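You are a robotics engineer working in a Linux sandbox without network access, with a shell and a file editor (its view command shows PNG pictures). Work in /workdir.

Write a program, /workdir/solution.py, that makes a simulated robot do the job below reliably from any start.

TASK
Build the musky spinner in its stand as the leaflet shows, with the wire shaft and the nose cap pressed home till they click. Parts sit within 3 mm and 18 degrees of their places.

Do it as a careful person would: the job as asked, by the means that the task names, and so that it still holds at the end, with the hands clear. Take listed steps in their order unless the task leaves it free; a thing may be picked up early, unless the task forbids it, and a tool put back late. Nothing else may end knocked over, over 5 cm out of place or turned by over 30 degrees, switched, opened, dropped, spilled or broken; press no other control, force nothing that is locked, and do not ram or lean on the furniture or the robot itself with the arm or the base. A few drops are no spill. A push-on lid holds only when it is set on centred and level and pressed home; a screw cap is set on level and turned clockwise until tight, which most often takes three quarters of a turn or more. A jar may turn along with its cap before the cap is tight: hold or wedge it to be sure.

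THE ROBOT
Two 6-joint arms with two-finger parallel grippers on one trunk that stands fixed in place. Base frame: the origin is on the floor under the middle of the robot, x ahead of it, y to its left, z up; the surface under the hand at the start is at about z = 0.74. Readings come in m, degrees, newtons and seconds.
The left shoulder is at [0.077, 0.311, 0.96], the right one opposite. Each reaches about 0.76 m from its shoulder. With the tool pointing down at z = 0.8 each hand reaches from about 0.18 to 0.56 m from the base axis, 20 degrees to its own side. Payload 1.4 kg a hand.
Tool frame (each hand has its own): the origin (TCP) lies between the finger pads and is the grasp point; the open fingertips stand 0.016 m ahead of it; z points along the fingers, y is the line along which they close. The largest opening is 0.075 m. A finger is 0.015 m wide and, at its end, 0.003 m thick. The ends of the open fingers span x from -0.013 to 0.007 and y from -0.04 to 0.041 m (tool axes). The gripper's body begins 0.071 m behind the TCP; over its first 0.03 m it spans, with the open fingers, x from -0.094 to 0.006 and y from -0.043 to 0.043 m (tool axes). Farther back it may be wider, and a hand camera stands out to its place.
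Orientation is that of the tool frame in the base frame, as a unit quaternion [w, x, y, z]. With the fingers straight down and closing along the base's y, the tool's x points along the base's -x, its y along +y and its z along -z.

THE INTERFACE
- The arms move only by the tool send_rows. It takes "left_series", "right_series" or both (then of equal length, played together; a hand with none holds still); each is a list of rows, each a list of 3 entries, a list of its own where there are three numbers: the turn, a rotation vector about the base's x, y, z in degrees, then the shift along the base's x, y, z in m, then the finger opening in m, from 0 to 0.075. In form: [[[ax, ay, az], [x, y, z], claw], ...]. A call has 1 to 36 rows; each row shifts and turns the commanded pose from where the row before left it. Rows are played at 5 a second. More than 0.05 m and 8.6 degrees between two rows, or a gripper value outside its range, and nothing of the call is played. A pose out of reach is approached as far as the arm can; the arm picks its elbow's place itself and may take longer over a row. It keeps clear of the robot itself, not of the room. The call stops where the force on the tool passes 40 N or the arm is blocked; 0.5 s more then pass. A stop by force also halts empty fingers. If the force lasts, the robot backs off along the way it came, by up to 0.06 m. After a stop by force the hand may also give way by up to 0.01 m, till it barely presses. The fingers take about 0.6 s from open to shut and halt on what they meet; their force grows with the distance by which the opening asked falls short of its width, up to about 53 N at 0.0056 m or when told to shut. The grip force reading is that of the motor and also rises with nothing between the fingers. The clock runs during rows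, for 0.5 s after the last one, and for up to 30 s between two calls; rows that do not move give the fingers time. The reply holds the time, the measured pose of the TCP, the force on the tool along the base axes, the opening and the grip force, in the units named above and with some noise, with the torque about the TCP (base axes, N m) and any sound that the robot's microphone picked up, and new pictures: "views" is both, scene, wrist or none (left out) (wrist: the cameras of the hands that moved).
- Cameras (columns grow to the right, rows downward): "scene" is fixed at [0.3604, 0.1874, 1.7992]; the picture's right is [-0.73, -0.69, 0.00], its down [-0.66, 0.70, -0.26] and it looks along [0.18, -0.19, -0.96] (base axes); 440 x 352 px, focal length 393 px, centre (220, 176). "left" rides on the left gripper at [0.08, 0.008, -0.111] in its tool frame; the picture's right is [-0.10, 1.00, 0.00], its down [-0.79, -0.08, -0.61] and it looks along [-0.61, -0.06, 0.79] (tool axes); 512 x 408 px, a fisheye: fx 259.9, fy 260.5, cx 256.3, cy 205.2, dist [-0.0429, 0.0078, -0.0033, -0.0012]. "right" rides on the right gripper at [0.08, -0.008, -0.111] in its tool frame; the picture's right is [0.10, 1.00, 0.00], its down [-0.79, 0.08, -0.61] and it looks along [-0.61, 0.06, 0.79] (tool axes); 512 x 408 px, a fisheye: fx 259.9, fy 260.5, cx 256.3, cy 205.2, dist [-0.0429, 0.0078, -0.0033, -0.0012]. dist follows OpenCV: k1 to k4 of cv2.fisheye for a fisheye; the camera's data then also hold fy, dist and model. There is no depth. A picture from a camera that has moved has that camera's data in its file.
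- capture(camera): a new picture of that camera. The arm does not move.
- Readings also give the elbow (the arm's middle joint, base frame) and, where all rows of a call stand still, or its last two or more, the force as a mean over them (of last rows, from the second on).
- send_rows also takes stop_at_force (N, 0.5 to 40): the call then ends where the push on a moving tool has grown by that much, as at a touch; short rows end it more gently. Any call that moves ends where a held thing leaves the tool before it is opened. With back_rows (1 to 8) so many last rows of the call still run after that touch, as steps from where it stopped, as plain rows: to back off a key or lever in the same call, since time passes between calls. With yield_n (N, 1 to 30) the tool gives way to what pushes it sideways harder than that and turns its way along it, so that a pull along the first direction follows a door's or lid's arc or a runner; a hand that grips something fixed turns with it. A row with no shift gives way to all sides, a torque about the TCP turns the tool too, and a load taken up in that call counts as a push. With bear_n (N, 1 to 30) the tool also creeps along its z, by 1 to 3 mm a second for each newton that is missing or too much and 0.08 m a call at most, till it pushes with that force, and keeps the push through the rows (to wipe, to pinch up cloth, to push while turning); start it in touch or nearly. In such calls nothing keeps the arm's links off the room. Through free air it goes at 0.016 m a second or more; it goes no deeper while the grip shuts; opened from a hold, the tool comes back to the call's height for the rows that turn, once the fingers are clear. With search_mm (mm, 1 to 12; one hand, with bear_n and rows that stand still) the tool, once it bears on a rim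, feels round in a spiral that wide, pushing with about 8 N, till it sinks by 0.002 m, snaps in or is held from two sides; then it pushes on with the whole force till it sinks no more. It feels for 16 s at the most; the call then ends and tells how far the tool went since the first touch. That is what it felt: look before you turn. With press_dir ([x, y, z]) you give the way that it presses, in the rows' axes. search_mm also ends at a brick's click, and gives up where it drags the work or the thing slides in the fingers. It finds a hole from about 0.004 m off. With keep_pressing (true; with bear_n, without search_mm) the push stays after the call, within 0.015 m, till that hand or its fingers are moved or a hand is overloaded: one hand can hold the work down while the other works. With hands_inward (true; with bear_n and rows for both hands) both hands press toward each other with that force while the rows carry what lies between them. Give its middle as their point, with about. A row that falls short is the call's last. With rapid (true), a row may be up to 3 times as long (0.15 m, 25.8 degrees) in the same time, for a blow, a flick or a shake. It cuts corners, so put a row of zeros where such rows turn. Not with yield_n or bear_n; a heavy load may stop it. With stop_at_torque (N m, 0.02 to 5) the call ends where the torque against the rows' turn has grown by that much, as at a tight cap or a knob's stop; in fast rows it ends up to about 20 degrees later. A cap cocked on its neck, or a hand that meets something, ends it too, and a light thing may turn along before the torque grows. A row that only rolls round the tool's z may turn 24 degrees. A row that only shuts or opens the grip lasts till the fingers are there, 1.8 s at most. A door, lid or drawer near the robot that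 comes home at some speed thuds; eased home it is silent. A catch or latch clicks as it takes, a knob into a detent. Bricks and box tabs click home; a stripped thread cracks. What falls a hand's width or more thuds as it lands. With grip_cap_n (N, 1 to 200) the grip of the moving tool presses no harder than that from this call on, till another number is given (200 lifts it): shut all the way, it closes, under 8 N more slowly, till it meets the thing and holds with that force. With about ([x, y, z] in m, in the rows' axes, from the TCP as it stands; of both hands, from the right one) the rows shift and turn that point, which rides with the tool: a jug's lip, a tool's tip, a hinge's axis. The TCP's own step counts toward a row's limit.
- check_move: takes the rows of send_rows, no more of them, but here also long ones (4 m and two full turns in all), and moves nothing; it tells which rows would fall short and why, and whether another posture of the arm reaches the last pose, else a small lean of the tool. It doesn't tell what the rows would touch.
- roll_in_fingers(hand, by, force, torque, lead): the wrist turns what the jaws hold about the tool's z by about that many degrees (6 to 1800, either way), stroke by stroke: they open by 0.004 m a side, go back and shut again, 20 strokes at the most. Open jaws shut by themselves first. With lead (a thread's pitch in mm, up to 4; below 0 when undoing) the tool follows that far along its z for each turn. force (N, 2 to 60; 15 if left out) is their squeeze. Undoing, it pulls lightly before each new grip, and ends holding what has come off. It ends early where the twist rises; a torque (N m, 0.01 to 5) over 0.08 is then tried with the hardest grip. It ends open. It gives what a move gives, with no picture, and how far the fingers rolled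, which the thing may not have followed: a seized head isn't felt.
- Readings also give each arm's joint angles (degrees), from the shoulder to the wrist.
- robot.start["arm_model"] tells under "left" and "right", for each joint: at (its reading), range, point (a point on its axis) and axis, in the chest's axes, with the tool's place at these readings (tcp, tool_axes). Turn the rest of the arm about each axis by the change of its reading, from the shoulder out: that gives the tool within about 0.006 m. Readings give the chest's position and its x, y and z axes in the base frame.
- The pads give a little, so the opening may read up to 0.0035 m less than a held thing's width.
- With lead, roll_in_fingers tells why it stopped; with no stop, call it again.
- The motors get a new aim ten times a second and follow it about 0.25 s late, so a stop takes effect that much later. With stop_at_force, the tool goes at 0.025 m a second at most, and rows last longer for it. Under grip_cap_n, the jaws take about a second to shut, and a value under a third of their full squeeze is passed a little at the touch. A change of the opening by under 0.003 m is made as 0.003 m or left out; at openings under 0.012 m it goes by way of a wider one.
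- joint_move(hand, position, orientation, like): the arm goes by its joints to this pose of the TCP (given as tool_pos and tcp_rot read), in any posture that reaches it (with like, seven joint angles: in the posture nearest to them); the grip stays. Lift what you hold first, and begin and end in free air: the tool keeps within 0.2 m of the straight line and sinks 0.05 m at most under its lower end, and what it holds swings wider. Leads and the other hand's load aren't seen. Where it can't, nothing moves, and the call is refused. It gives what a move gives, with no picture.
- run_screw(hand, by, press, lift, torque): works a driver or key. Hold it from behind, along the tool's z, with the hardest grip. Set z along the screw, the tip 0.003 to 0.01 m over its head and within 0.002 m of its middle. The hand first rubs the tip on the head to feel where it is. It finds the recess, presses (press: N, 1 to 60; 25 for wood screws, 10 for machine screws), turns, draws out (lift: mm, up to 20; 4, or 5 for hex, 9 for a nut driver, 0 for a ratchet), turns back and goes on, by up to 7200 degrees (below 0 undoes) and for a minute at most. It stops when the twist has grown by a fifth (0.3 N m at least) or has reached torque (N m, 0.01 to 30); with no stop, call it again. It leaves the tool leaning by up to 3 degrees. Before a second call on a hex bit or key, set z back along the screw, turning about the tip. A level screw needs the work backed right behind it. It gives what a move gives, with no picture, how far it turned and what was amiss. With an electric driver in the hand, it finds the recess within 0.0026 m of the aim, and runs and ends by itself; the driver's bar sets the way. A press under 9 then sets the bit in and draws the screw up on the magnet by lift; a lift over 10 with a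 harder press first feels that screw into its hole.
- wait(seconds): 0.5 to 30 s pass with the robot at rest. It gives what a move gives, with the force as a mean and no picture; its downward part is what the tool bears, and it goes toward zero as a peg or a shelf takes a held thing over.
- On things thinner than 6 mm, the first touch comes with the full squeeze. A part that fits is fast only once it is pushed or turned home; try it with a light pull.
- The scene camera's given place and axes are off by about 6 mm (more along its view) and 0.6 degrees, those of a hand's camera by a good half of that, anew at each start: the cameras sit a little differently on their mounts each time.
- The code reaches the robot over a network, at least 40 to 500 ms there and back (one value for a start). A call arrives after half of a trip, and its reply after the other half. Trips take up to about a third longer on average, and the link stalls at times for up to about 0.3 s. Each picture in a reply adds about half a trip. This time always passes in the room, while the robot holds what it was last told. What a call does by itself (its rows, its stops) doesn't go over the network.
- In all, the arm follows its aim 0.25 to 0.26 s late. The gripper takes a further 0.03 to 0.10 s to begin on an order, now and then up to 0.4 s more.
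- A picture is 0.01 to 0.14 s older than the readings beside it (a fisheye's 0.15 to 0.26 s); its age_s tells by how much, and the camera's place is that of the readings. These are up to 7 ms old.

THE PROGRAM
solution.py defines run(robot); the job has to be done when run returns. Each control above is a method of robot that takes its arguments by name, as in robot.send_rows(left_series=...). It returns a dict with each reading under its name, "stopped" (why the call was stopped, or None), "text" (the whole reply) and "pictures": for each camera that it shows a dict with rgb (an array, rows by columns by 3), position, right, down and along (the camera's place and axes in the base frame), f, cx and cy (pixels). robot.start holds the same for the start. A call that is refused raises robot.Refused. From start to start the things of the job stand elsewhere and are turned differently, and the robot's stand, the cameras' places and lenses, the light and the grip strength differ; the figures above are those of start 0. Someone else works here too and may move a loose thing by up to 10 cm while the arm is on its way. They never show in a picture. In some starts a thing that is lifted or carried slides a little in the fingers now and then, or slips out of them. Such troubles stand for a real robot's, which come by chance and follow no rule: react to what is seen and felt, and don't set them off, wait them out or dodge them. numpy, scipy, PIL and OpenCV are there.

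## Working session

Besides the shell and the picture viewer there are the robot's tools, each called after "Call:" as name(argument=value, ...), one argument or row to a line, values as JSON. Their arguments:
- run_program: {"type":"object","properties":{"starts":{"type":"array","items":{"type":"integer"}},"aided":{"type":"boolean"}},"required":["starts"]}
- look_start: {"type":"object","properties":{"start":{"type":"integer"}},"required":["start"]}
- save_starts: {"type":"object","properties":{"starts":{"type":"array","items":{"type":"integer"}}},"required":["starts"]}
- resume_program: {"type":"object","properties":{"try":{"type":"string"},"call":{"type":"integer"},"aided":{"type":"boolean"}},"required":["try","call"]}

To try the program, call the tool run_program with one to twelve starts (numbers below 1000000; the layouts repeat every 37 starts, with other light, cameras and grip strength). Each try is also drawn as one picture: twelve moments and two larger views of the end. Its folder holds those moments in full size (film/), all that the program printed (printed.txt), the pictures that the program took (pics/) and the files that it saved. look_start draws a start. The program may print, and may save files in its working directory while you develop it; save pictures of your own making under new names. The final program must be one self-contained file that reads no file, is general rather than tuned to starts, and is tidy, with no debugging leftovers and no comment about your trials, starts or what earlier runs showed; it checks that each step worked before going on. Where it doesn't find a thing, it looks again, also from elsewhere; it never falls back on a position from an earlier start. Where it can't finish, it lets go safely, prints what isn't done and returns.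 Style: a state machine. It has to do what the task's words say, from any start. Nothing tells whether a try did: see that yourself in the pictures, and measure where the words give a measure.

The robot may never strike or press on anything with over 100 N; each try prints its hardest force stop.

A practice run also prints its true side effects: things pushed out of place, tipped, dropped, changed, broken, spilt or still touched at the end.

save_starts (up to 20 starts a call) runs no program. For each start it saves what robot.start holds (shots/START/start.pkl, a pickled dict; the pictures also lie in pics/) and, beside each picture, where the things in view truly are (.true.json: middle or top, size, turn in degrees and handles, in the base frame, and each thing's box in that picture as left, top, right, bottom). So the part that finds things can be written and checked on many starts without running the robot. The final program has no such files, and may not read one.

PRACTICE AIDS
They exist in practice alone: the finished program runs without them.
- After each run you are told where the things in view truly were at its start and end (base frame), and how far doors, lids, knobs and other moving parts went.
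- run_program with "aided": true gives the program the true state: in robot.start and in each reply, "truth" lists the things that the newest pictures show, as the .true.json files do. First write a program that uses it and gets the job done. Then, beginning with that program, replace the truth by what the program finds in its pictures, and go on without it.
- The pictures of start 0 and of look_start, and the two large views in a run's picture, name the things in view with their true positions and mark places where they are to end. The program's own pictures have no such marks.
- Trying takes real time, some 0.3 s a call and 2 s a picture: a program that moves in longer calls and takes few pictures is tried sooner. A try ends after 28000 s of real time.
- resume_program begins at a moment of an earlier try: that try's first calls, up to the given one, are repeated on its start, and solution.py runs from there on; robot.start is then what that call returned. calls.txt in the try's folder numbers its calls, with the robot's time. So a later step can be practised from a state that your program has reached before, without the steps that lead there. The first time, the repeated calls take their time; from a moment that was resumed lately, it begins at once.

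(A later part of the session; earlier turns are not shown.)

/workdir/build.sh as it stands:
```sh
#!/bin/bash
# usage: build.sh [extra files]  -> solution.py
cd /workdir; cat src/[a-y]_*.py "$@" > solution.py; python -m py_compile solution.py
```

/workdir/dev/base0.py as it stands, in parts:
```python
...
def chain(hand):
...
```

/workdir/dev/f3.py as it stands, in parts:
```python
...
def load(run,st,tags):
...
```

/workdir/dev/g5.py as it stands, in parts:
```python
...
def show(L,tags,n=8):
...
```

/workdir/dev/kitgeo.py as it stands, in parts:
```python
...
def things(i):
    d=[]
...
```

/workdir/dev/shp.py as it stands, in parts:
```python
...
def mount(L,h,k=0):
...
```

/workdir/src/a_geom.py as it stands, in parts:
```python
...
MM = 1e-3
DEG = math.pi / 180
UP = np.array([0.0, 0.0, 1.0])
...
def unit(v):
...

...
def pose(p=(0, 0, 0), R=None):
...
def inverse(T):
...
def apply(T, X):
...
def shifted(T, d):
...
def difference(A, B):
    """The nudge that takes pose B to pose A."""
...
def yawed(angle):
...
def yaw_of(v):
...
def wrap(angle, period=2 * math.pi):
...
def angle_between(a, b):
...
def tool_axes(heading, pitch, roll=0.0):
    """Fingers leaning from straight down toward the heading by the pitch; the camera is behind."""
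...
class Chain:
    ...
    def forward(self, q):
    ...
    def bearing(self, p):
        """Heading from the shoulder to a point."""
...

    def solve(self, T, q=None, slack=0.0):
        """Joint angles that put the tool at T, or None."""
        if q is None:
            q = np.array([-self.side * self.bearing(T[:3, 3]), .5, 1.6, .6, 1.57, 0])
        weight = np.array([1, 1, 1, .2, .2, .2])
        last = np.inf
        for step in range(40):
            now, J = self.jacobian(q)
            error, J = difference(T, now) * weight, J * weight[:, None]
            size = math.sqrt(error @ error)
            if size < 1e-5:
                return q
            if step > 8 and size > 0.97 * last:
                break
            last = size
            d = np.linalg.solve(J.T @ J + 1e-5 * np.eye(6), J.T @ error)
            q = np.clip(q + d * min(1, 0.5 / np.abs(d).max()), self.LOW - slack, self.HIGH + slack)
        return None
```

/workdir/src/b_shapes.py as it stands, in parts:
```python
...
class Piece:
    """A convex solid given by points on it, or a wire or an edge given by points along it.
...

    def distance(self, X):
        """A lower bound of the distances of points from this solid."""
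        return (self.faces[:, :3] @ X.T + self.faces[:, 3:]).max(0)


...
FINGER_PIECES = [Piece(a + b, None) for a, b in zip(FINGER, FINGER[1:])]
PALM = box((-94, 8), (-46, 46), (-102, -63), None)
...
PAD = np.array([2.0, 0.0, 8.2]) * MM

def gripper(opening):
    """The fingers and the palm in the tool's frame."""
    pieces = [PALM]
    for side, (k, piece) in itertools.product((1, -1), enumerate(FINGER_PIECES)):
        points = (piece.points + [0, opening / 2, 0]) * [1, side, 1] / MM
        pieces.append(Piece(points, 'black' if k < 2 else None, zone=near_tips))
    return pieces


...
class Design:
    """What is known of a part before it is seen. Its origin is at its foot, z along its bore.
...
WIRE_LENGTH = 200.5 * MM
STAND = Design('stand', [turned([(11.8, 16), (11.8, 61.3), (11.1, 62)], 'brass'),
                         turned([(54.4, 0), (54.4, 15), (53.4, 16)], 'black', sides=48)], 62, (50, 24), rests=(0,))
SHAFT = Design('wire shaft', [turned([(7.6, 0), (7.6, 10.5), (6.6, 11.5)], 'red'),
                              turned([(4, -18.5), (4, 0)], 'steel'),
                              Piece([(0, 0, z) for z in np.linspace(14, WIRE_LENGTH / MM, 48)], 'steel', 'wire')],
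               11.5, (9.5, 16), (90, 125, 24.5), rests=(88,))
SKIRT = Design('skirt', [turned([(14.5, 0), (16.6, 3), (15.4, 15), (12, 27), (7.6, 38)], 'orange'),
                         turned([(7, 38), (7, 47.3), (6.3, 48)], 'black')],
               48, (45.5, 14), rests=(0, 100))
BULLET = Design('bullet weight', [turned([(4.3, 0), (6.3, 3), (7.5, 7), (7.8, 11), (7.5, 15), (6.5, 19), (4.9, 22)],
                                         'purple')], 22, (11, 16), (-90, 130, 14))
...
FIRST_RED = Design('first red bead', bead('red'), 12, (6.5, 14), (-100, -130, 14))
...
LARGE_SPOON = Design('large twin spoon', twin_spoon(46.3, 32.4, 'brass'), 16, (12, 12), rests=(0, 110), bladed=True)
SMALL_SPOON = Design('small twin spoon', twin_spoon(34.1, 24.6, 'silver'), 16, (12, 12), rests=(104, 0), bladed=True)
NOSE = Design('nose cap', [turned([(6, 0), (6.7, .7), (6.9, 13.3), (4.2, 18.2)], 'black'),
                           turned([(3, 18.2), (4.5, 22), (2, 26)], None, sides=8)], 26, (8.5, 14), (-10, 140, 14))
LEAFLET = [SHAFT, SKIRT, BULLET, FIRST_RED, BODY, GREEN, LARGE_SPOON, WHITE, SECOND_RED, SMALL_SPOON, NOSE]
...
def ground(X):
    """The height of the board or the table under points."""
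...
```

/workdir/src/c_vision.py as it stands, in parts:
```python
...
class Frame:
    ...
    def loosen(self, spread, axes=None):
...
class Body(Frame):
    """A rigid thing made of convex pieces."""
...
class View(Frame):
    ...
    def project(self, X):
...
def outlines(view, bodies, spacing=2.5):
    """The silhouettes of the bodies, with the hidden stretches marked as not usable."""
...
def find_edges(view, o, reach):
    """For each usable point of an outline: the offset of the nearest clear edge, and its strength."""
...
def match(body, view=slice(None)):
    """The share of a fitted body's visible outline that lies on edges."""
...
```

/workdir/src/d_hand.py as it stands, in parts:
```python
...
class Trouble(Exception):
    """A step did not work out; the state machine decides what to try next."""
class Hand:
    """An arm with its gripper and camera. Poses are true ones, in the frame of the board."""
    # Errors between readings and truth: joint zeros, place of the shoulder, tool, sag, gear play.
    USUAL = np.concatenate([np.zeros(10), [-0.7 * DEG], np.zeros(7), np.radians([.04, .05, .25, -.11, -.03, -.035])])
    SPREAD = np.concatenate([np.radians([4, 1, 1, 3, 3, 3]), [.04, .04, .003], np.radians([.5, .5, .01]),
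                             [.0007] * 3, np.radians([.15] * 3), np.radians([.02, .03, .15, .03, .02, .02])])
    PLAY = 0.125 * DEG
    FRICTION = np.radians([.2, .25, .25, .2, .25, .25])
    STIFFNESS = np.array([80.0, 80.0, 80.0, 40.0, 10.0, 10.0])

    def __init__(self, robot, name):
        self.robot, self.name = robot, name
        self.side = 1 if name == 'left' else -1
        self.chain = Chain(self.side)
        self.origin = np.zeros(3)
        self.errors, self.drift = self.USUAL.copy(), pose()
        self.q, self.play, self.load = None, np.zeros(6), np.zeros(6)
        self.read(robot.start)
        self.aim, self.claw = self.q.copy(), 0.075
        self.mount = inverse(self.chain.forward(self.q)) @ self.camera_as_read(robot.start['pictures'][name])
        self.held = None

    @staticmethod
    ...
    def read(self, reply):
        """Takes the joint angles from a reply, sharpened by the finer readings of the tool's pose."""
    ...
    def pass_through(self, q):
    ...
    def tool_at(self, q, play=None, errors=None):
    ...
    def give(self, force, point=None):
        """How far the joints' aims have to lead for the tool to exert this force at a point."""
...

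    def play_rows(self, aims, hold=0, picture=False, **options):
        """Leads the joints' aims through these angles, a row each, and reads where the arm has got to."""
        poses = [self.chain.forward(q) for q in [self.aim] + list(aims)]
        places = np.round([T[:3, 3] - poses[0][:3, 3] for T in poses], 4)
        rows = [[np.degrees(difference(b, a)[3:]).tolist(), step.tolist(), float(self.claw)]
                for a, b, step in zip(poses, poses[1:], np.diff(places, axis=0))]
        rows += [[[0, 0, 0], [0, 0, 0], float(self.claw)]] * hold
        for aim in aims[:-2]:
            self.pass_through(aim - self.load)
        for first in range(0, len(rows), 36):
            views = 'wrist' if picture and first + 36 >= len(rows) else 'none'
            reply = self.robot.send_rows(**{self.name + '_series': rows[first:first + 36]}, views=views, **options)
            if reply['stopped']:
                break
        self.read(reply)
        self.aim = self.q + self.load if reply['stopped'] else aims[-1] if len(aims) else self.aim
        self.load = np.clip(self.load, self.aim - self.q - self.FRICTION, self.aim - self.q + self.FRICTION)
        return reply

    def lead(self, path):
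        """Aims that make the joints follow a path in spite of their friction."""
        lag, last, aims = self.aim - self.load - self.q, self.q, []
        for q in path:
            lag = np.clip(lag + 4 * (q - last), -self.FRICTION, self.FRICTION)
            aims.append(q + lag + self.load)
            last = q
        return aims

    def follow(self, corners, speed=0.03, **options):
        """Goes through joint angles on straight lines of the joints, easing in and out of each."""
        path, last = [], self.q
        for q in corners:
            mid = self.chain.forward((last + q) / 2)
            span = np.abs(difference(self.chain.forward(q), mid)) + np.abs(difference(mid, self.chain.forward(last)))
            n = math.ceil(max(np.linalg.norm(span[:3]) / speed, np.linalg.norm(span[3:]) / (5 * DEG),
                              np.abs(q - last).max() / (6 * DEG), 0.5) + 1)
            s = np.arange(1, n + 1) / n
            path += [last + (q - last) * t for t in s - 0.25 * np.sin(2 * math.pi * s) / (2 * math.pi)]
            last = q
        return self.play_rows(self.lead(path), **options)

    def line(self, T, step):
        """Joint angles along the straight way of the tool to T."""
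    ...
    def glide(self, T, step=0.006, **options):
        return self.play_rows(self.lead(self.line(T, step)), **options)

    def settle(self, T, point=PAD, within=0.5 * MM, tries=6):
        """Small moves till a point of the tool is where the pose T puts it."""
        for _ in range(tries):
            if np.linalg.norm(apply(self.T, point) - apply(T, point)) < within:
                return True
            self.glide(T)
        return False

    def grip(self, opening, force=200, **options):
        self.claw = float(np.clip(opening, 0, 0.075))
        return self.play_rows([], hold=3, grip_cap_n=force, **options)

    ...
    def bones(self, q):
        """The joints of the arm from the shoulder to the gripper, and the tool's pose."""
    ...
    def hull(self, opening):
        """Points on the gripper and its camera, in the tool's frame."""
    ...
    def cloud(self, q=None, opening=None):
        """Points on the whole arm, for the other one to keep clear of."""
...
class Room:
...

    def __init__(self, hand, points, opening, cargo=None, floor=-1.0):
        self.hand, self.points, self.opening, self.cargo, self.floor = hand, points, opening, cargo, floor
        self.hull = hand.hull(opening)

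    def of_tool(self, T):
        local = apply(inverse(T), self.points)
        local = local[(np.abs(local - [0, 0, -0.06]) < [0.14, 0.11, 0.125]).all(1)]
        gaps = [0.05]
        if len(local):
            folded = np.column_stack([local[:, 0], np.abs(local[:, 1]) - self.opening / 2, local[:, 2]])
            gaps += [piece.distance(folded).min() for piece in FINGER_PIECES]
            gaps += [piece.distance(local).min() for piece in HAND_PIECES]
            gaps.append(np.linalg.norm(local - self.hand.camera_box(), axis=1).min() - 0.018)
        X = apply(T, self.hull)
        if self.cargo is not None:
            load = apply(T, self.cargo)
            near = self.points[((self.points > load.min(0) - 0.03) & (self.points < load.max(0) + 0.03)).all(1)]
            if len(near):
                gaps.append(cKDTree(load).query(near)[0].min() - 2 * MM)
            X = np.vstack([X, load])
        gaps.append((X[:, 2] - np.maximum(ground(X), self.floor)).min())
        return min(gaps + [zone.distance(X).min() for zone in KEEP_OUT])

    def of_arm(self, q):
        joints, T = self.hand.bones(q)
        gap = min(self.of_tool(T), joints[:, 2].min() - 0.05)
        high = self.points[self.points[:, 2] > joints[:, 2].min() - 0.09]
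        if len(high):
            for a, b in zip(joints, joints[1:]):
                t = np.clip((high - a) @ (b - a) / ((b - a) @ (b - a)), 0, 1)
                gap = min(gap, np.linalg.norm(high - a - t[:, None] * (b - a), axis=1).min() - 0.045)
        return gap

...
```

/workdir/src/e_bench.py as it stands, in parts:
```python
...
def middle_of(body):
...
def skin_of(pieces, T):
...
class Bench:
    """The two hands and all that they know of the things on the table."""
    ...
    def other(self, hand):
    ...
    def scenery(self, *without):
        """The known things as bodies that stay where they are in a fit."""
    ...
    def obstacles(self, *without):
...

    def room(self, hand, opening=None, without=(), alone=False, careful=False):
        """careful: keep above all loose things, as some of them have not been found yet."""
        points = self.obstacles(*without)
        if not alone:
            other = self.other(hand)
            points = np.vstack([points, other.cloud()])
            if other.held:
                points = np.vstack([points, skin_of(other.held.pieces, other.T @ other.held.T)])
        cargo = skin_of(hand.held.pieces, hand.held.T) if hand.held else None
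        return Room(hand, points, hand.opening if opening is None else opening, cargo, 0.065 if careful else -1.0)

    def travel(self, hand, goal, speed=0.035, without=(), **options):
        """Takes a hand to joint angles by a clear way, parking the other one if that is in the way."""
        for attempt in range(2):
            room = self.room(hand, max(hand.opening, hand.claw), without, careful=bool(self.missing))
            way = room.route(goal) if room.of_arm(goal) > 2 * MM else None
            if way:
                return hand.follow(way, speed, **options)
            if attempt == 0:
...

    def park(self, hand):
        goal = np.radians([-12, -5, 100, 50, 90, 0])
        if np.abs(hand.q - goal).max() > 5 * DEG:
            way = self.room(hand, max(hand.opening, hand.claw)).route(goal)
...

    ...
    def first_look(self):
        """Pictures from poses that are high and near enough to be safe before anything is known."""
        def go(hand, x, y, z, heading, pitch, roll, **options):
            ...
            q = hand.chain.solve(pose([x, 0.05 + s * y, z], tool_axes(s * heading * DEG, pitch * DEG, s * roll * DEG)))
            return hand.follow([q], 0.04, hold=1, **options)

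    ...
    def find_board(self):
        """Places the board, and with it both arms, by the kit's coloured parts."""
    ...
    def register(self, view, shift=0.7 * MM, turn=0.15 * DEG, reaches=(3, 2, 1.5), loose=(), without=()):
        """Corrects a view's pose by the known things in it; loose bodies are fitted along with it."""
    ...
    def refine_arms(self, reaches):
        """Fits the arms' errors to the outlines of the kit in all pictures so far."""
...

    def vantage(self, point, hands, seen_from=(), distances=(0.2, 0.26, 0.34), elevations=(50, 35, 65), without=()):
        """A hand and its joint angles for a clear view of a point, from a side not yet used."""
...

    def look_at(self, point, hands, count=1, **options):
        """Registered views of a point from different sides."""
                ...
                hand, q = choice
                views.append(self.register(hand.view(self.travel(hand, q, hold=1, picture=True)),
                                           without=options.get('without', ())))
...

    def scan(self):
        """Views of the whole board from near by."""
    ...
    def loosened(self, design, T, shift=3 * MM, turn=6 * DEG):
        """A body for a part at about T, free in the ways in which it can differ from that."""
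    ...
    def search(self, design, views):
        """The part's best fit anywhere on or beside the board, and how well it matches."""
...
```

View /tmp/m.png

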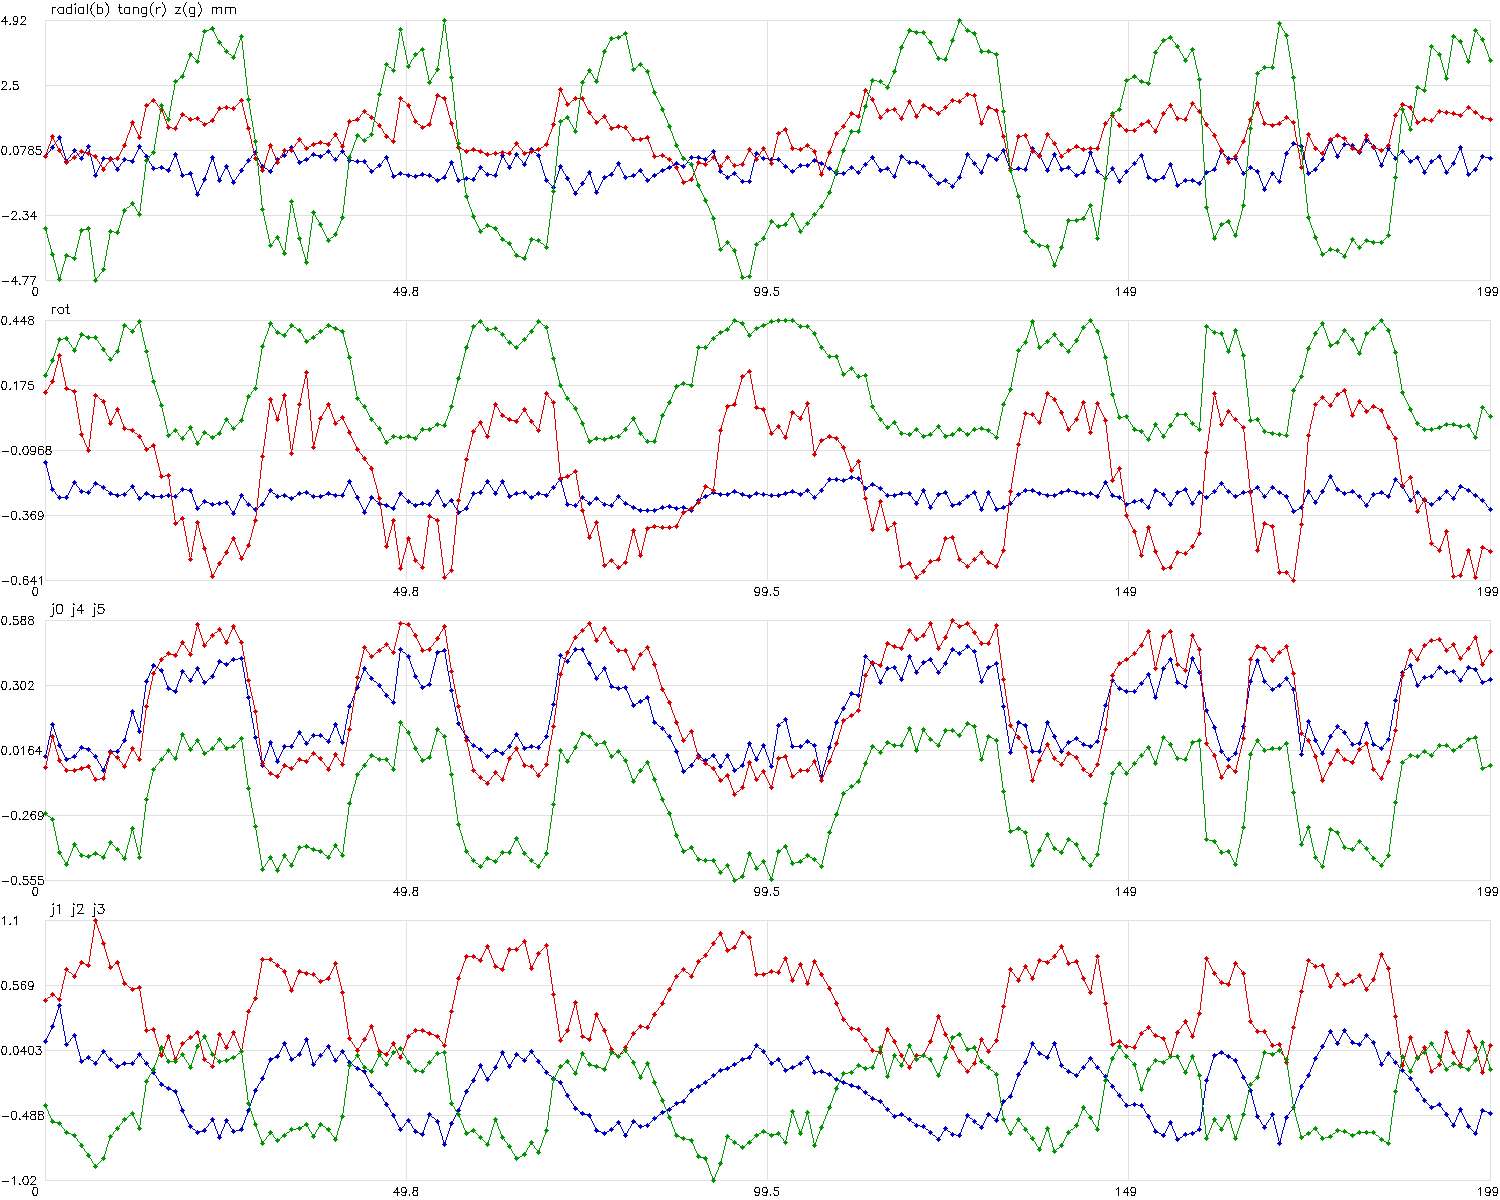

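```bash
cd /workdir
python - <<'EOF'
s=open('src/d_hand.py').read()
s=s.replace("""    FRICTION = np.radians([.2, .25, .25, .2, .25, .25])
""","""    FRICTION = np.radians([.17, .32, .32, .32, .26, .26])
    LEAST_STEP = np.radians([.025, .025, .025, .04, .05, .1])
""")
s=s.replace("""        self.q, self.play, self.load = None, np.zeros(6), np.zeros(6)
""","""        self.q, self.play = None, np.zeros(6)
        self.load, self.friction = np.zeros(6), self.FRICTION
""")
a=s.index("    def play_rows");b=s.index("    def follow")
s=s[:a]+'''    def play_rows(self, aims, hold=0, picture=False, **options):
        """Leads the joints' aims through these angles, a row each, and reads where the arm has got to."""
        poses = [self.chain.forward(q) for q in [self.aim] + list(aims)]
        places = np.round([T[:3, 3] - poses[0][:3, 3] for T in poses], 4)
        rows = [[np.degrees(difference(b, a)[3:]).tolist(), step.tolist(), float(self.claw)]
                for a, b, step in zip(poses, poses[1:], np.diff(places, axis=0))]
        rows += [[[0, 0, 0], [0, 0, 0], float(self.claw)]] * max(hold, 3 * picture)
        for aim in aims[:-2]:
            self.pass_through(aim - self.load - np.clip(aim - self.load - self.q, -self.friction, self.friction))
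        for first in range(0, len(rows), 36):
            views = 'wrist' if picture and first + 36 >= len(rows) else 'none'
            reply = self.robot.send_rows(**{self.name + '_series': rows[first:first + 36]}, views=views, **options)
            self.clicked |= 'click' in reply['text']
            if reply['stopped']:
                self.read(reply)
                self.aim, self.load = self.q, np.zeros(6)
                raise Trouble(reply['stopped'])
        self.read(reply)
        self.aim = aims[-1] if len(aims) else self.aim
        return reply

    def drive(self, path, **options):
        """Makes the joints follow a path in spite of their friction, their load and the play of their gears."""
        gears = np.zeros(6)
        gears[[0, 4, 5]] = self.errors[21:]
        start, way, anchor, aims = self.q, np.zeros(6), self.q, []
        for q in path:
            moving = np.abs(q - anchor) > self.LEAST_STEP
            way, anchor = np.where(moving, np.sign(q - anchor), way), np.where(moving, q, anchor)
            aims.append(anchor + np.abs(way) * gears * (self.play - way) + self.load + way * self.friction)
        reply = self.play_rows([(self.aim + aims[0]) / 2] + aims, **options)
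        lag = self.aim - self.load - self.q
        surprise = lag - np.where(way, way * self.friction, np.clip(lag, -self.friction, self.friction))
        far = np.abs(self.q - start).max() > 3 * DEG
        self.load = self.load + (0.9 if far else 0.6) * surprise
        if not far:
            self.friction = np.clip(self.friction + 0.12 * way * np.clip(surprise, -0.15 * DEG, 0.15 * DEG),
                                    0.5 * self.FRICTION, 1.6 * self.FRICTION)
        return reply

'''+s[b:]
s=s.replace("return self.play_rows(self.lead(path), **options)","return self.drive(path, **options)")
s=s.replace("return self.play_rows(self.lead(self.line(T, step)), **options)","return self.drive(self.line(T, step), **options)")
a=s.index("    def settle");b=s.index("    def grip")
s=s[:a]+'''    def settle(self, T, point=PAD, within=0.5 * MM, tries=6):
        """Small moves till a point of the tool is where the pose T puts it; its height counts less."""
        for attempt in range(tries + 1):
            miss = np.linalg.norm((apply(self.T, point) - apply(T, point)) * [1, 1, 0.45])
            if miss < within and np.linalg.norm(difference(self.T, T)[3:]) < 0.6 * DEG:
                return True
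            if attempt < tries:
                self.glide(T, 0.003)
        return False

'''+s[b:]
s=s.replace("        self.held = None\n","        self.held, self.clicked = None, False\n")
s=s.replace('''    def __init__(self, hand, points, opening, cargo=None, floor=-1.0):
        self.hand, self.points, self.opening, self.cargo, self.floor = hand, points, opening, cargo, floor
        self.hull = hand.hull(opening)

    def of_tool(self, T):
''','''    def __init__(self, hand, points, opening, cargo=None, floor=-1.0):
        self.hand, self.points, self.opening, self.cargo, self.floor = hand, points, opening, cargo, floor
        self.hull = hand.hull(opening)

    def of_tool(self, T, ease=0.0):
        """ease: so much is added to the distances of the fingertips, which are placed more exactly."""
''')
s=s.replace("gaps += [piece.distance(folded).min() for piece in FINGER_PIECES]","gaps += [piece.distance(folded).min() + ease * share for piece, share in zip(FINGER_PIECES, (1, 1, 0.5))]")
s=s.replace("""        X = apply(T, self.hull)
        if self.cargo""","""        X = apply(T, self.hull) + UP * ease * (self.hull[:, 2:] > -0.012)
        if self.cargo""")
s=s.replace("""    def of_arm(self, q):
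        joints, T = self.hand.bones(q)
        gap = min(self.of_tool(T), joints[:, 2].min() - 0.05)""","""    def of_arm(self, q, ease=0.0):
        joints, T = self.hand.bones(q)
        gap = min(self.of_tool(T, ease), joints[:, 2].min() - 0.05)""")
open('src/d_hand.py','w').write(s)

s=open('src/a_geom.py').read()
s=s.replace('''    def solve(self, T, q=None, slack=0.0):''','''    def strain(self, q):
        """A cost that grows as the joints near the ends of their ranges."""
        return float((((2 * q - self.LOW - self.HIGH) / (self.HIGH - self.LOW)) ** 4).sum())

    def solve(self, T, q=None, slack=0.0):''')
open('src/a_geom.py','w').write(s)

s=open('src/b_shapes.py').read()
s=s.replace('''    def distance(self, X):''','''    def placed(self, T):
        return Piece(apply(T, self.points) / MM, self.colour, self.kind)

    def distance(self, X):''')
open('src/b_shapes.py','w').write(s)

s=open('src/e_bench.py').read()
s=s.replace("return hand.follow([q], 0.04, hold=1, **options)","return hand.follow([q], 0.04, hold=2, **options)")
s=s.replace("self.travel(hand, q, hold=1, picture=True)","self.travel(hand, q, picture=True)")
s=s.replace('''        for attempt in range(2):
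            room = self.room(hand, max''','''        hand.drift = pose()
        for attempt in range(2):
            room = self.room(hand, max''')
s=s.replace('''        goal = np.radians([-12, -5, 100, 50, 90, 0])
''','''        goal, hand.drift = np.radians([-12, -5, 100, 50, 90, 0]), pose()
''')
a=s.index("    def vantage");b=s.index("    def look_at")
s=s[:a]+'''    def vantage(self, point, hands, seen_from=(), distances=(0.2, 0.26, 0.34), elevations=(50, 35, 65), dip=20,
                without=(), extra=()):
        """A hand and its joint angles for a clear view of a point, from a side not yet used.

        dip: how far under the camera's axis the point is to show. extra: more points to keep clear of."""
        options = []
        for hand, turn, (i, distance), (j, elevation) in itertools.product(
                hands, range(-90, 91, 15), enumerate(distances), enumerate(elevations)):
            heading = hand.bearing(point) + turn * DEG
            sight = yawed(heading) @ [math.cos(elevation * DEG), 0, -math.sin(elevation * DEG)]
            apart = [angle_between(sight, s) / DEG for s in seen_from]
            sameness = max([0] + [max(60 - a, 2 * (a - 75)) for a in apart])
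            reach = np.linalg.norm((point - hand.shoulder)[:2])
            options.append((abs(turn) / 60 + 0.6 * i + 0.3 * j + sameness / 12 + 4 * reach, len(options),
                            hand, heading, sight, distance, elevation))
        rooms = {hand: self.room(hand, alone=True, careful=bool(self.missing), extra=extra) for hand in hands}
        solids = self.obstacles(*without) - point
        for _, _, hand, heading, sight, distance, elevation in sorted(options):
            along = -solids @ sight
            if ((along > 0.02) & (np.linalg.norm(solids + along[:, None] * sight, axis=1) < 0.008)).sum() > 3:
                continue
            R = tool_axes(heading, (53 + dip - elevation) * DEG)
            q = hand.solve(pose(point - distance * sight - R @ hand.mount[:3, 3], R))
            if q is not None and rooms[hand].of_arm(q) > 0.015:
                return hand, q
        return None

'''+s[b:]
s=s.replace('''alone=False, careful=False):
        """careful: keep above all loose things, as some of them have not been found yet."""
        points = self.obstacles(*without)
''','''alone=False, careful=False, extra=()):
        """careful: keep above all loose things, as some of them have not been found yet."""
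        points = np.vstack([self.obstacles(*without), *extra])
''')
open('src/e_bench.py','w').write(s)
EOF
cat > src/f_plan.py <<'EOF'


# ---------------------------------------------------------------- how to hold a part

STANDOFF, LIFT, EASE = 30 * MM, 36 * MM, 4 * MM


def pinch(design, azimuth, lean, flipped=False):
    """The tool's pose in the part's frame, with the pads on the part's axis."""
    R = tool_axes(azimuth, lean, math.pi * flipped)
    return pose(UP * design.pinch_height - R @ PAD, R)


def backed(T, distance):
    return shifted(T, -distance * T[:3, 2])


class Grasp:
    """A way for one hand to take a part. held is the part's pose in the tool's frame."""

    def __init__(self, hand, design, T, part, cost):
        self.hand, self.T, self.held, self.cost = hand, T, inverse(T) @ part, cost
        self.opening = design.width + 13 * MM
        self.lean = angle_between(self.held[:3, 2], [0, 0, -1])


class Planner:
    """Chooses grasps, and poses at the stand, that the arms can reach without touching anything."""

    def __init__(self, bench):
        self.bench = bench

    def grasps(self, design, part, leans, flips=(False,), suits=lambda grasp: 0.0, hands=None):
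        """Clear grasps of a part at that pose, the best first. suits gives a further cost, or None."""
        options = []
        for hand, azimuth, (rank, lean), flip in itertools.product(
                hands or self.bench.hands, range(0, 360, 10), enumerate(leans), flips):
            T = part @ pinch(design, azimuth * DEG, lean * DEG, flip)
            if T[2, 2] > -0.42 or abs(T[2, 1]) > 0.4:
                continue
            tips = apply(T, [(x, y, 0.0137) for x in (-0.0045, 0.007) for y in (-0.014, 0.014)])
            sunk = (ground(tips) + 2 * MM - tips[:, 2]).max() / -T[2, 2]
            T = backed(T, max(sunk, 0))
            q = hand.solve(T) if sunk < 3 * MM else None
            if q is not None:
                cost = hand.chain.strain(q) + 0.25 * rank + 3 * abs(T[2, 1]) + q[1] ** 2 * 0.5
                options.append((cost, len(options), Grasp(hand, design, T, part, cost), q))
        itself = [skin_of(design.pieces, part)]
        rooms = {hand: self.bench.room(hand, design.width + 13 * MM, [design], alone=True, extra=itself)
                 for hand in self.bench.hands}
        ready = []
        for cost, index, grasp, q in sorted(options):
            while ready and ready[0][0] < cost:
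                yield heapq.heappop(ready)[2]
            room, hand = rooms[grasp.hand], grasp.hand
            gap = min(room.of_tool(backed(grasp.T, s), EASE) for s in (0, 0.008, 0.018))
            if gap < 4.5 * MM:
                continue
            grasp.q = hand.solve(backed(grasp.T, STANDOFF), q)
            if grasp.q is None or hand.solve(shifted(grasp.T, LIFT * UP), q) is None:
                continue
            further = suits(grasp) if room.of_arm(grasp.q) > 8 * MM and room.of_arm(q, EASE) > 4 * MM else None
            if further is not None:
                grasp.cost = cost + further + max(0, 9 - gap / MM) * 0.3
                heapq.heappush(ready, (grasp.cost, index, grasp))
        while ready:
            yield heapq.heappop(ready)[2]

    def turn_at(self, hand, held, place, heights, yaws):
        """The best of these turns for a held part that goes down over a place, and its cost; or None."""
        best = None
        for yaw, extra in yaws:
            poses = [pose(place + UP * z, yawed(yaw)) @ inverse(held) for z in heights]
            swerve = abs(wrap(yaw_of(poses[0][:3, 2]) - hand.bearing(place)))
            if swerve < 80 * DEG and (best is None or extra + swerve ** 2 < best[1]):
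                postures = [hand.solve(T) for T in poses]
                if all(q is not None for q in postures):
                    cost = extra + swerve ** 2 + max(hand.chain.strain(q) for q in postures)
                    if best is None or cost < best[1]:
                        best = (yaw, cost)
        return best
EOF
cat > src/g_job.py <<'EOF'


# ---------------------------------------------------------------- the job

TANG = 18.5 * MM
TIP = STAND.height + WIRE_LENGTH
LEANS = {SHAFT: (58, 62, 55), SKIRT: (57, 50, 42), BULLET: (57, 50, 42, 34), FIRST_RED: (50, 42, 34)}


def seat_height(design):
    """The height of a part's foot over the stand's foot, once it is built in."""
    if design is NOSE:
        return TIP - 13 * MM
    return STAND.height + sum(d.height for d in LEAFLET[:LEAFLET.index(design)])


def entry_height(design):
    """The height of a part's foot when it begins to enter."""
    return STAND.height + TANG if design is SHAFT else TIP


class Job:
    """The state machine. Each state does one step, checks it and returns the next state."""

    def __init__(self, robot):
        self.bench = Bench(robot)
        self.planner = Planner(self.bench)
        self.built = []
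        self.part = self.hand = self.grasp = None
        self.troubles = 0

    def run(self):
        state = self.survey
        while state:
            state = self.advance(state)

    def advance(self, state):
        return state()

    # -- the stand and what is on it

    @property
    def stand(self):
        return self.bench.things[STAND]

    def column(self, height, shift, turn):
        """The stand and all that is built on it as one body, with its origin on the axis at that height."""
        T = self.stand.T @ pose(UP * height)
        pieces = [piece.placed(inverse(T) @ self.bench.things[d].T) for d in [STAND] + self.built for piece in d.pieces]
        return Body(pieces, T, [shift, shift, 1 * MM, turn, turn, 0])

    def yaws(self, design):
        """The turns about the wire that suit a part, each with a cost."""
        if design is LARGE_SPOON:
            return [((side + off) * DEG, abs(off) / 30) for side in (90, -90) for off in (0, -6, 6, -12, 12)]
        if design is SMALL_SPOON:
            along = yaw_of(self.bench.things[LARGE_SPOON].T[:3, 0])
            return [(along, 0), (along + math.pi, 0)]
        return [(a * DEG, 0) for a in range(0, 360, 10)]

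    def turn_at_stand(self, design, hand, held):
        heights = [entry_height(design) + 0.02, self.release_height(design, held)]
        return self.planner.turn_at(hand, held, self.stand.p, heights, self.yaws(design))

    def release_height(self, design, held):
        """How far down a part can be carried before the wire's tip comes near the palm."""
        seat = seat_height(design) + (0 if design in (SHAFT, NOSE) else 2.5 * MM)
        along = np.arange(0, TIP - seat, 2 * MM)
        near = PALM.distance(apply(held, along[:, None] * UP)) < 6 * MM
        return TIP - along[near.argmax()] if near.any() and design is not SHAFT else seat

    # -- states

    def survey(self):
        bench = self.bench
        bench.first_look()
        bench.find_board()
        bench.refine_arms((6, 4, 3, 2, 1.5))
        bench.refine_arms((3, 2, 1.5))
        bench.views += bench.scan()
        bench.refine_arms((3, 2, 1.5))
        return self.find

    def find(self):
        bench = self.bench
        for design in [d for d in [STAND] + LEAFLET if d in bench.missing]:
            quality, body = bench.search(design, bench.views)
            bench.things[design] = Body(design.pieces, body.T)
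        bench.missing = set()
        bench.views = []
        bench.things[STAND] = Body(STAND.pieces, pose(self.stand.p * [1, 1, 0]))
        return self.choose

    def choose(self):
        if len(self.built) == len(LEAFLET):
            return self.finish
        self.part = design = LEAFLET[len(self.built)]
        if design.seat is None:
            self.bench.measure(design)
        part = self.bench.things[design].T
        leans = LEANS.get(design, (42, 50, 34, 58)) if part[2, 2] > 0.7 else (90, 80, 100, 70, 110)

        def suits(grasp):
            turn = self.turn_at_stand(design, grasp.hand, grasp.held)
            return turn and turn[1]

        self.grasp = next(self.planner.grasps(design, part, leans, suits=suits), None)
        if self.grasp is None:
            raise Trouble(f'no way to take the {design.name}')
        self.hand = self.grasp.hand
        return self.fetch

    def fetch(self):
        bench, hand, design, grasp = self.bench, self.hand, self.part, self.grasp
        hand.claw = grasp.opening
        view = hand.view(bench.travel(hand, grasp.q, picture=True))
        part = bench.loosened(design, bench.things[design].T, 0.7 * MM, 1.5 * DEG)
        bench.register(view, 1 * MM, 0.2 * DEG, (6, 4, 3, 2, 1.5), [part], [design])
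        if match(part) < 0.5:
            raise Trouble(f'the {design.name} is not where it was')
        hand.drift = view.T @ inverse(hand.T @ hand.mount)
        goal = part.T @ inverse(grasp.held)
        hand.settle(backed(goal, 14 * MM), within=1.2 * MM, tries=2)
        hand.settle(goal, within=0.6 * MM)
        held = inverse(hand.T) @ part.T
        hand.grip(0, 20)
        if abs(hand.opening - design.width) > 5 * MM:
            raise Trouble(f'the {design.name} is not between the fingers')
        held[1, 3] -= apply(held, UP * design.pinch_height)[1]
        hand.held = Body(design.pieces, held)
        del bench.things[design]
        start = hand.T
        hand.glide(shifted(start, 10 * MM * UP), 0.002)
        view = hand.view(hand.glide(shifted(start, LIFT * UP), 0.004, picture=True))
        self.refit_held(view)
        return self.offer

    def held_body(self, scale=1.0):
        """The held part, free to have slid between the pads and turned about them."""
        hand, pad = self.hand, UP * self.part.pinch_height
        spread = np.array([1 * MM, 0.3 * MM, 1 * MM, 1 * DEG, 2 * DEG, 1 * DEG]) * scale
        return Body([p.placed(pose(-pad)) for p in self.part.pieces], hand.T @ hand.held.T @ pose(pad), spread,
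                    hand.T[:3, :3])

    def note_held(self, body):
        self.hand.held.T = inverse(self.hand.T) @ body.T @ pose(-UP * self.part.pinch_height)

    def refit_held(self, view):
        part = self.held_body()
        fit([view], [part], (5, 3, 2, 1.5))
        if match(part) < 0.5:
            raise Trouble(f'the {self.part.name} does not show in the fingers')
        self.note_held(part)

    def tool_for(self, height):
        """The tool's pose that puts the held part on the stand's axis with its foot at that height."""
        return self.stand.T @ pose(UP * height, yawed(self.yaw)) @ inverse(self.hand.held.T)

    def offer(self):
        """One hand brings the part over the stand while the other goes to watch it from the side."""
        bench, hand, design = self.bench, self.hand, self.part
        watcher, entry = bench.other(hand), entry_height(design)
        turn = self.turn_at_stand(design, hand, hand.held.T)
        if turn is None:
            raise Trouble(f'the {design.name} cannot be brought to the stand')
        self.yaw = turn[0]
        above = hand.solve(self.tool_for(entry + 0.02))
        below = hand.solve(self.tool_for(self.release_height(design, hand.held.T)))
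        swept = [hand.cloud(q) for q in np.linspace(above, below, 4)]
        top = self.stand.p + UP * (STAND.height if design is SHAFT else TIP)
        sight = unit((top - apply(hand.tool_at(above), hand.mount[:3, 3])) * [1, 1, 0])
        watcher.claw = 0.075
        choice = bench.vantage(top, [watcher], [sight], (0.21, 0.24, 0.28), (20, 30) if design is SHAFT else (5, 15, -5),
                               10 if design is SHAFT else -4, extra=swept)
        if choice is None:
            raise Trouble('no place to watch from')
        bench.travel(watcher, choice[1])
        bench.travel(hand, above, 0.025, hold=2)
        return self.align

    def observe(self, reaches):
        """Fits the held part and the column to both cameras' pictures; the holder's frame is the firm one."""
        hand, watcher = self.hand, self.bench.other(self.hand)
        mine, theirs = hand.view(), watcher.view()
        theirs.loosen([1.2 * MM] * 3 + [0.2 * DEG] * 3)
        fingers, mine.own = Body(gripper(hand.opening), hand.T), []
        part = self.held_body()
        column = self.column(STAND.height if self.part is SHAFT else TIP, 2 * MM, 0.3 * DEG)
        fit([mine, theirs], [fingers, part, column], reaches)
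        if min(match(part, 0), match(column, 0), match(column, 1)) < 0.3:
            raise Trouble('the part and the stand do not show together')
        self.note_held(part)
        correction = column.prior @ inverse(column.T)
        watcher.drift = correction @ theirs.T @ inverse(theirs.prior) @ watcher.drift
        hand.drift = correction @ hand.drift

    def offset(self):
        """The held part's foot in the stand's frame, and its tilt there."""
        T = inverse(self.stand.T) @ self.hand.T @ self.hand.held.T
        lead = apply(T, -UP * TANG * (self.part is SHAFT))
        return math.hypot(*lead[:2]), T[2, 3], angle_between(T[:3, 2], UP)

    def align(self):
        hand, entry = self.hand, entry_height(self.part)
        for attempt in range(8):
            self.observe((7, 5, 3, 2, 1.5) if attempt == 0 else (3, 2, 1.5))
            aside, height, tilt = self.offset()
            if aside < (0.5 + 0.04 * attempt) * MM and tilt < 1.5 * DEG and height < entry + 5.5 * MM:
                return self.thread
            lead = apply(hand.held.T, -UP * TANG * (self.part is SHAFT))
            if height > entry + 12 * MM:
                hand.glide(self.tool_for(entry + 9 * MM), 0.003)
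            hand.settle(self.tool_for(entry + 4 * MM), lead, 0.4 * MM)
        raise Trouble(f'the {self.part.name} does not line up')

    def thread(self):
        hand, entry = self.hand, entry_height(self.part)
        hand.clicked = False
        hand.glide(self.tool_for(entry - 6 * MM), 0.0015, hold=1)
        self.observe((3, 2, 1.5))
        aside, height, _ = self.offset()
        if height > entry - 3 * MM or aside > 2 * MM:
            raise Trouble(f'the {self.part.name} has not gone on')
        return self.lower

    def lower(self):
        hand, design = self.hand, self.part
        end = self.release_height(design, hand.held.T)
        height = self.offset()[1]
        for stage in np.linspace(height, end, math.ceil(max(height - end, 1e-4) / 0.025) + 1)[1:]:
            hand.glide(self.tool_for(stage), 0.003)
        return self.press if design in (SHAFT, NOSE) else self.release

    def press(self):
        hand = self.hand
        hand.grip(0)
        aim, q = hand.aim, hand.q
        push = hand.give(-UP, apply(hand.T, PAD))
        for force in range(3, 31, 3):
            if hand.clicked:
                break
            hand.play_rows(np.linspace(hand.aim, aim + force * push, 4)[1:], hold=1)
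        hand.play_rows(np.linspace(hand.aim, aim, 10)[1:], hold=1)
        if not hand.clicked:
            raise Trouble(f'the {self.part.name} has not clicked')
        return self.release

    def release(self):
        bench, hand, design = self.bench, self.hand, self.part
        hand.grip(design.width + 14 * MM)
        hand.held = None
        bench.things[design] = Body(design.pieces, self.stand.T @ pose(UP * seat_height(design), yawed(self.yaw)))
        self.built.append(design)
        away = -unit(hand.T[:3, 2] * [1, 1, 0]) + 0.3 * UP
        hand.glide(shifted(hand.T, 0.04 * away), 0.005)
        return self.check

    def check(self):
        bench, design = self.bench, self.part
        views = [hand.view() for hand in bench.hands]
        self.built.pop()
        part = Body(design.pieces, bench.things[design].T,
                    [1 * MM, 1 * MM, 3 * MM, 1 * DEG, 1 * DEG, 6 * DEG * design.bladed])
        column = self.column(STAND.height, 1 * MM, 0.2 * DEG)
        for view in views:
            view.loosen([0.7 * MM] * 3 + [0.15 * DEG] * 3)
        fit(views, [part, column], (5, 3, 2, 1.5))
        self.built.append(design)
        self.last = inverse(column.T @ pose(-UP * STAND.height)) @ part.T
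        bench.things[design].T[:3, :3] = yawed(yaw_of(part.T[:3, 0]))
        return self.choose

    def finish(self):
        for hand in self.bench.hands:
            self.bench.park(hand)
        return None


def run(robot):
    Job(robot).run()
EOF
python - <<'EOF'
s=open('src/e_bench.py').read()
s+='''
    def measure(self, design):
        """Places a loose part exactly, by two close views."""
        T = self.things[design].T
        point = middle_of(self.things[design])
        views = self.look_at(point, self.hands, 2, distances=(0.17, 0.21, 0.26, 0.34), without=[design])
        body = self.loosened(design, T, 2 * MM, 5 * DEG)
        others = [Body(b.pieces, b.T, weight=0) for b in self.scenery(design)]
        fit(views, [body] + others, (5, 3))
        fit([v.loosen([0.4 * MM] * 3 + [0.08 * DEG] * 3) for v in views], [body] + others, (3, 2, 1.5))
        if match(body) < 0.5:
            raise Trouble(f'the {design.name} is not where it was')
        self.things[design] = Body(design.pieces, body.T)
'''
open('src/e_bench.py','w').write(s)
EOF
cat > dev/hook.py <<'EOF'


# ======================= development hooks (not part of the final program)
import pickle, time, os, sys, traceback, glob, io
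np.set_printoptions(precision=2, suppress=True, linewidth=170)
U6 = np.array([1e3, 1e3, 1e3, 57.3, 57.3, 57.3])
_LOG = open('log.txt', 'w') if os.path.basename(os.getcwd())[:3].isdigit() else sys.stdout
def LOG(*a): print(*a, file=_LOG, flush=True)
class Recorder:
    def __init__(s, robot, n=0):
        s._r = robot; s.start = robot.start; s.Refused = robot.Refused; s.n = n; s.t = robot.start['time']
        s.f = open('rec.pkl', 'wb'); s._put('start', {}, robot.start)
    def _put(s, name, kw, r):
        r2 = dict(r); r2['n'] = s.n; r2['pictures'] = {c: {**p, 'rgb': cv2.imencode('.png', p['rgb'])[1]} for c, p in (r.get('pictures') or {}).items()}
        pickle.dump((name, kw, r2), s.f); s.f.flush(); s.t = r.get('time', s.t); s.last = r
    def __getattr__(s, name):
        f = getattr(s._r, name)
        def call(**kw):
            r = f(**kw); s.n += 1; s._put(name, kw, r)
            for l in r.get('text', '').split('\n'):
                if not l.startswith(('time', 'left', 'right', 'chest', 'taken', 'stops so far')) and l.strip() and 'picture' not in l: LOG('   [%d] TEXT' % s.n, l[:200])
            return r
        return call
_G = globals()
_NAMED = {id(v): k for k, v in list(_G.items()) if isinstance(v, (Design, type)) and getattr(v, '__module__', None) == Design.__module__ or k in ('PEGS',)}
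for _d in [STAND] + LEAFLET: _NAMED[id(_d.pieces)] = 'P:' + _NAMED[id(_d)]
class _Pick(pickle.Pickler):
    def persistent_id(s, o):
        if isinstance(o, Recorder) or type(o).__name__ == 'Replay': return 'robot'
        return _NAMED.get(id(o))
def save_job(job, state, path):
    views, job.bench.views = job.bench.views, []
    with open(path, 'wb') as f: _Pick(f).dump((job, state))
    job.bench.views = views
def load_job(path, robot):
    class U(pickle.Unpickler):
        def persistent_load(s, k): return robot if k == 'robot' else _G[k[2:]].pieces if k.startswith('P:') else _G[k]
    return U(open(path, 'rb')).load()
def draw(view,bodies,centre=None,half=50,s=4,gain=1.6,reach=1.5):
    c=view.centre if centre is None else (view.project(centre) if len(centre)==3 else np.array(centre))
    hx,hy=(half,half) if np.isscalar(half) else half
    x0,y0=int(c[0]-hx),int(c[1]-hy)
    M=np.array([[s,0,-(x0-.5)*s-.5],[0,s,-(y0-.5)*s-.5]],float)
    im=cv2.warpAffine((np.clip(view.image*gain/255,0,1)**.8*255).astype(np.uint8),M,(int(2*hx*s),int(2*hy*s)),flags=cv2.INTER_CUBIC)
    if bodies is not None:
      for o in outlines(view,bodies):
        off,cl=find_edges(view,o,reach)
        for u,d,k in zip(o.uv[o.usable],off,cl):
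            p=(M@np.r_[u,1]*16).astype(int);cv2.circle(im,tuple(map(int,p)),14 if s>2 else 9,(0,255,0) if k>.4 and abs(d)<.7 else (255,0,0) if k>.4 else (0,120,255),-1,cv2.LINE_AA,4)
    return np.ascontiguousarray(im[::-1,::-1])
_fit = fit; LAST = []; REC = [None]; STATE = ['']
def fit(views, bodies, *a):
    _fit(views, bodies, *a); LAST[:] = [views, bodies]
def snap(tag, centre, half=50, s=3):
    try:
        views, bodies = LAST; os.makedirs('fits', exist_ok=True)
        if views: cv2.imwrite('fits/%03d_%s.png' % (REC[0].n, tag), np.hstack([draw(v, bodies, centre, half, s) for v in views])[..., ::-1])
    except Exception as e: LOG('snap failed', repr(e))
def wrap_method(cls, name, after):
    if not hasattr(cls, name): return
    f = getattr(cls, name)
    def g(self, *a, **k):
        try: return f(self, *a, **k)
        finally:
            try: after(self, *a, **k)
            except Exception as e: LOG('hook', name, 'failed', repr(e))
    setattr(cls, name, g)
def loose(): return [b for b in LAST[1] if len(b.x)]
def ms(b): return '/'.join('%.2f(%d)' % (match(b, i), b.seen[i, 0]) for i in range(len(b.seen)))
def _observe(j, *a):
    part, col = loose()[:2]; T = inverse(j.stand.T) @ j.hand.T @ j.hand.held.T
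    LOG('   [%d] observe foot' % REC[0].n, T[:3, 3] * 1e3, 'tilt', T[:2, 2] * 57.3, 'part', ms(part), difference(part.T, part.prior) * U6, 'col', ms(col), difference(col.T, col.prior) * U6)
    snap('observe', col.p, (45, 60))
wrap_method(Job, 'observe', _observe)
def _held(j, *a): b = loose()[0]; LOG('   [%d] held' % REC[0].n, ms(b), difference(b.T, b.prior) * U6, 'opening %.1f' % (j.hand.opening * 1e3)); snap('held', b.p, 60)
wrap_method(Job, 'refit_held', _held)
def _check(j):
    b = loose()[0]; LOG('   [%d] check' % REC[0].n, ms(b), difference(b.T, b.prior) * U6, 'in column', j.last[:3, 3] * 1e3, 'yaw %.0f' % (yaw_of(b.T[:3, 0]) / DEG)); snap('check', b.p, 60)
wrap_method(Job, 'check', _check)
def _measure(b, design, *a): x = loose()[0]; LOG('   [%d] measure' % REC[0].n, design.name, ms(x), x.p * 1e3, difference(x.T, x.prior) * U6); snap('measure', middle_of(x), 55)
wrap_method(Bench, 'measure', _measure)
def _register(b, view, *a, **k):
    if STATE[0] in ('fetch',) and loose():
        x = loose()[0]; LOG('   [%d] register' % REC[0].n, int(view.matched), difference(view.T, view.tool @ view.hand.mount) * U6, 'part', ms(x), difference(x.T, x.prior) * U6); snap('pick', middle_of(x), 70)
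wrap_method(Bench, 'register', _register)
def _glide(h, T, *a, **k):
    if VERBOSE: LOG('      [%d] glide miss' % REC[0].n, (apply(h.T, PAD) - apply(T, PAD)) * 1e3, np.degrees(difference(h.T, T)[3:]), 'F', h.force, 'fr', np.degrees(h.friction))
wrap_method(Hand, 'glide', _glide)
def _rows(h, *a, **k):
    if STATE[0] == 'press': LOG('      [%d] press' % REC[0].n, apply(h.T, PAD) * 1e3, 'F', h.force, 'lag', np.degrees(h.aim - h.q), 'op %.1f' % (h.opening * 1e3))
wrap_method(Hand, 'play_rows', _rows)
_advance = Job.advance
def advance(job, state):
    R = REC[0]; STATE[0] = state.__name__; g = getattr(job, 'grasp', None)
    LOG('[%d] t=%.0f cpu=%.0f %s %s' % (R.n, R.t, time.process_time(), state.__name__, job.part.name if job.part else ''),
        '%s lean %.0f cost %.1f q %s' % (g.hand.name, g.lean / DEG, g.cost, np.degrees(g.q).round()) if state.__name__ == 'fetch' else '')
    if isinstance(R, Recorder): os.makedirs('states', exist_ok=True); save_job(job, state.__name__, 'states/%03d_%s.pkl' % (R.n, state.__name__))
    if STOP and STOP(job, state): return None
    return _advance(job, state)
Job.advance = advance
RESUME = None; STOP = None; VERBOSE = True
def run(robot):
    R = REC[0] = Recorder(robot)
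    try:
        if RESUME:
            path = sorted(glob.glob('/workdir/runs/%s*/states/%03d_%s*.pkl' % RESUME))[0]; R.n = RESUME[1]
            job, name = load_job(path, R); state = getattr(job, name)
            while state: state = job.advance(state)
        else: Job(R).run()
    except Exception: LOG(traceback.format_exc()); print(traceback.format_exc()[-300:])
EOF
./build.sh dev/hook.py && python -c "import solution"
```

```text
(no output)
```

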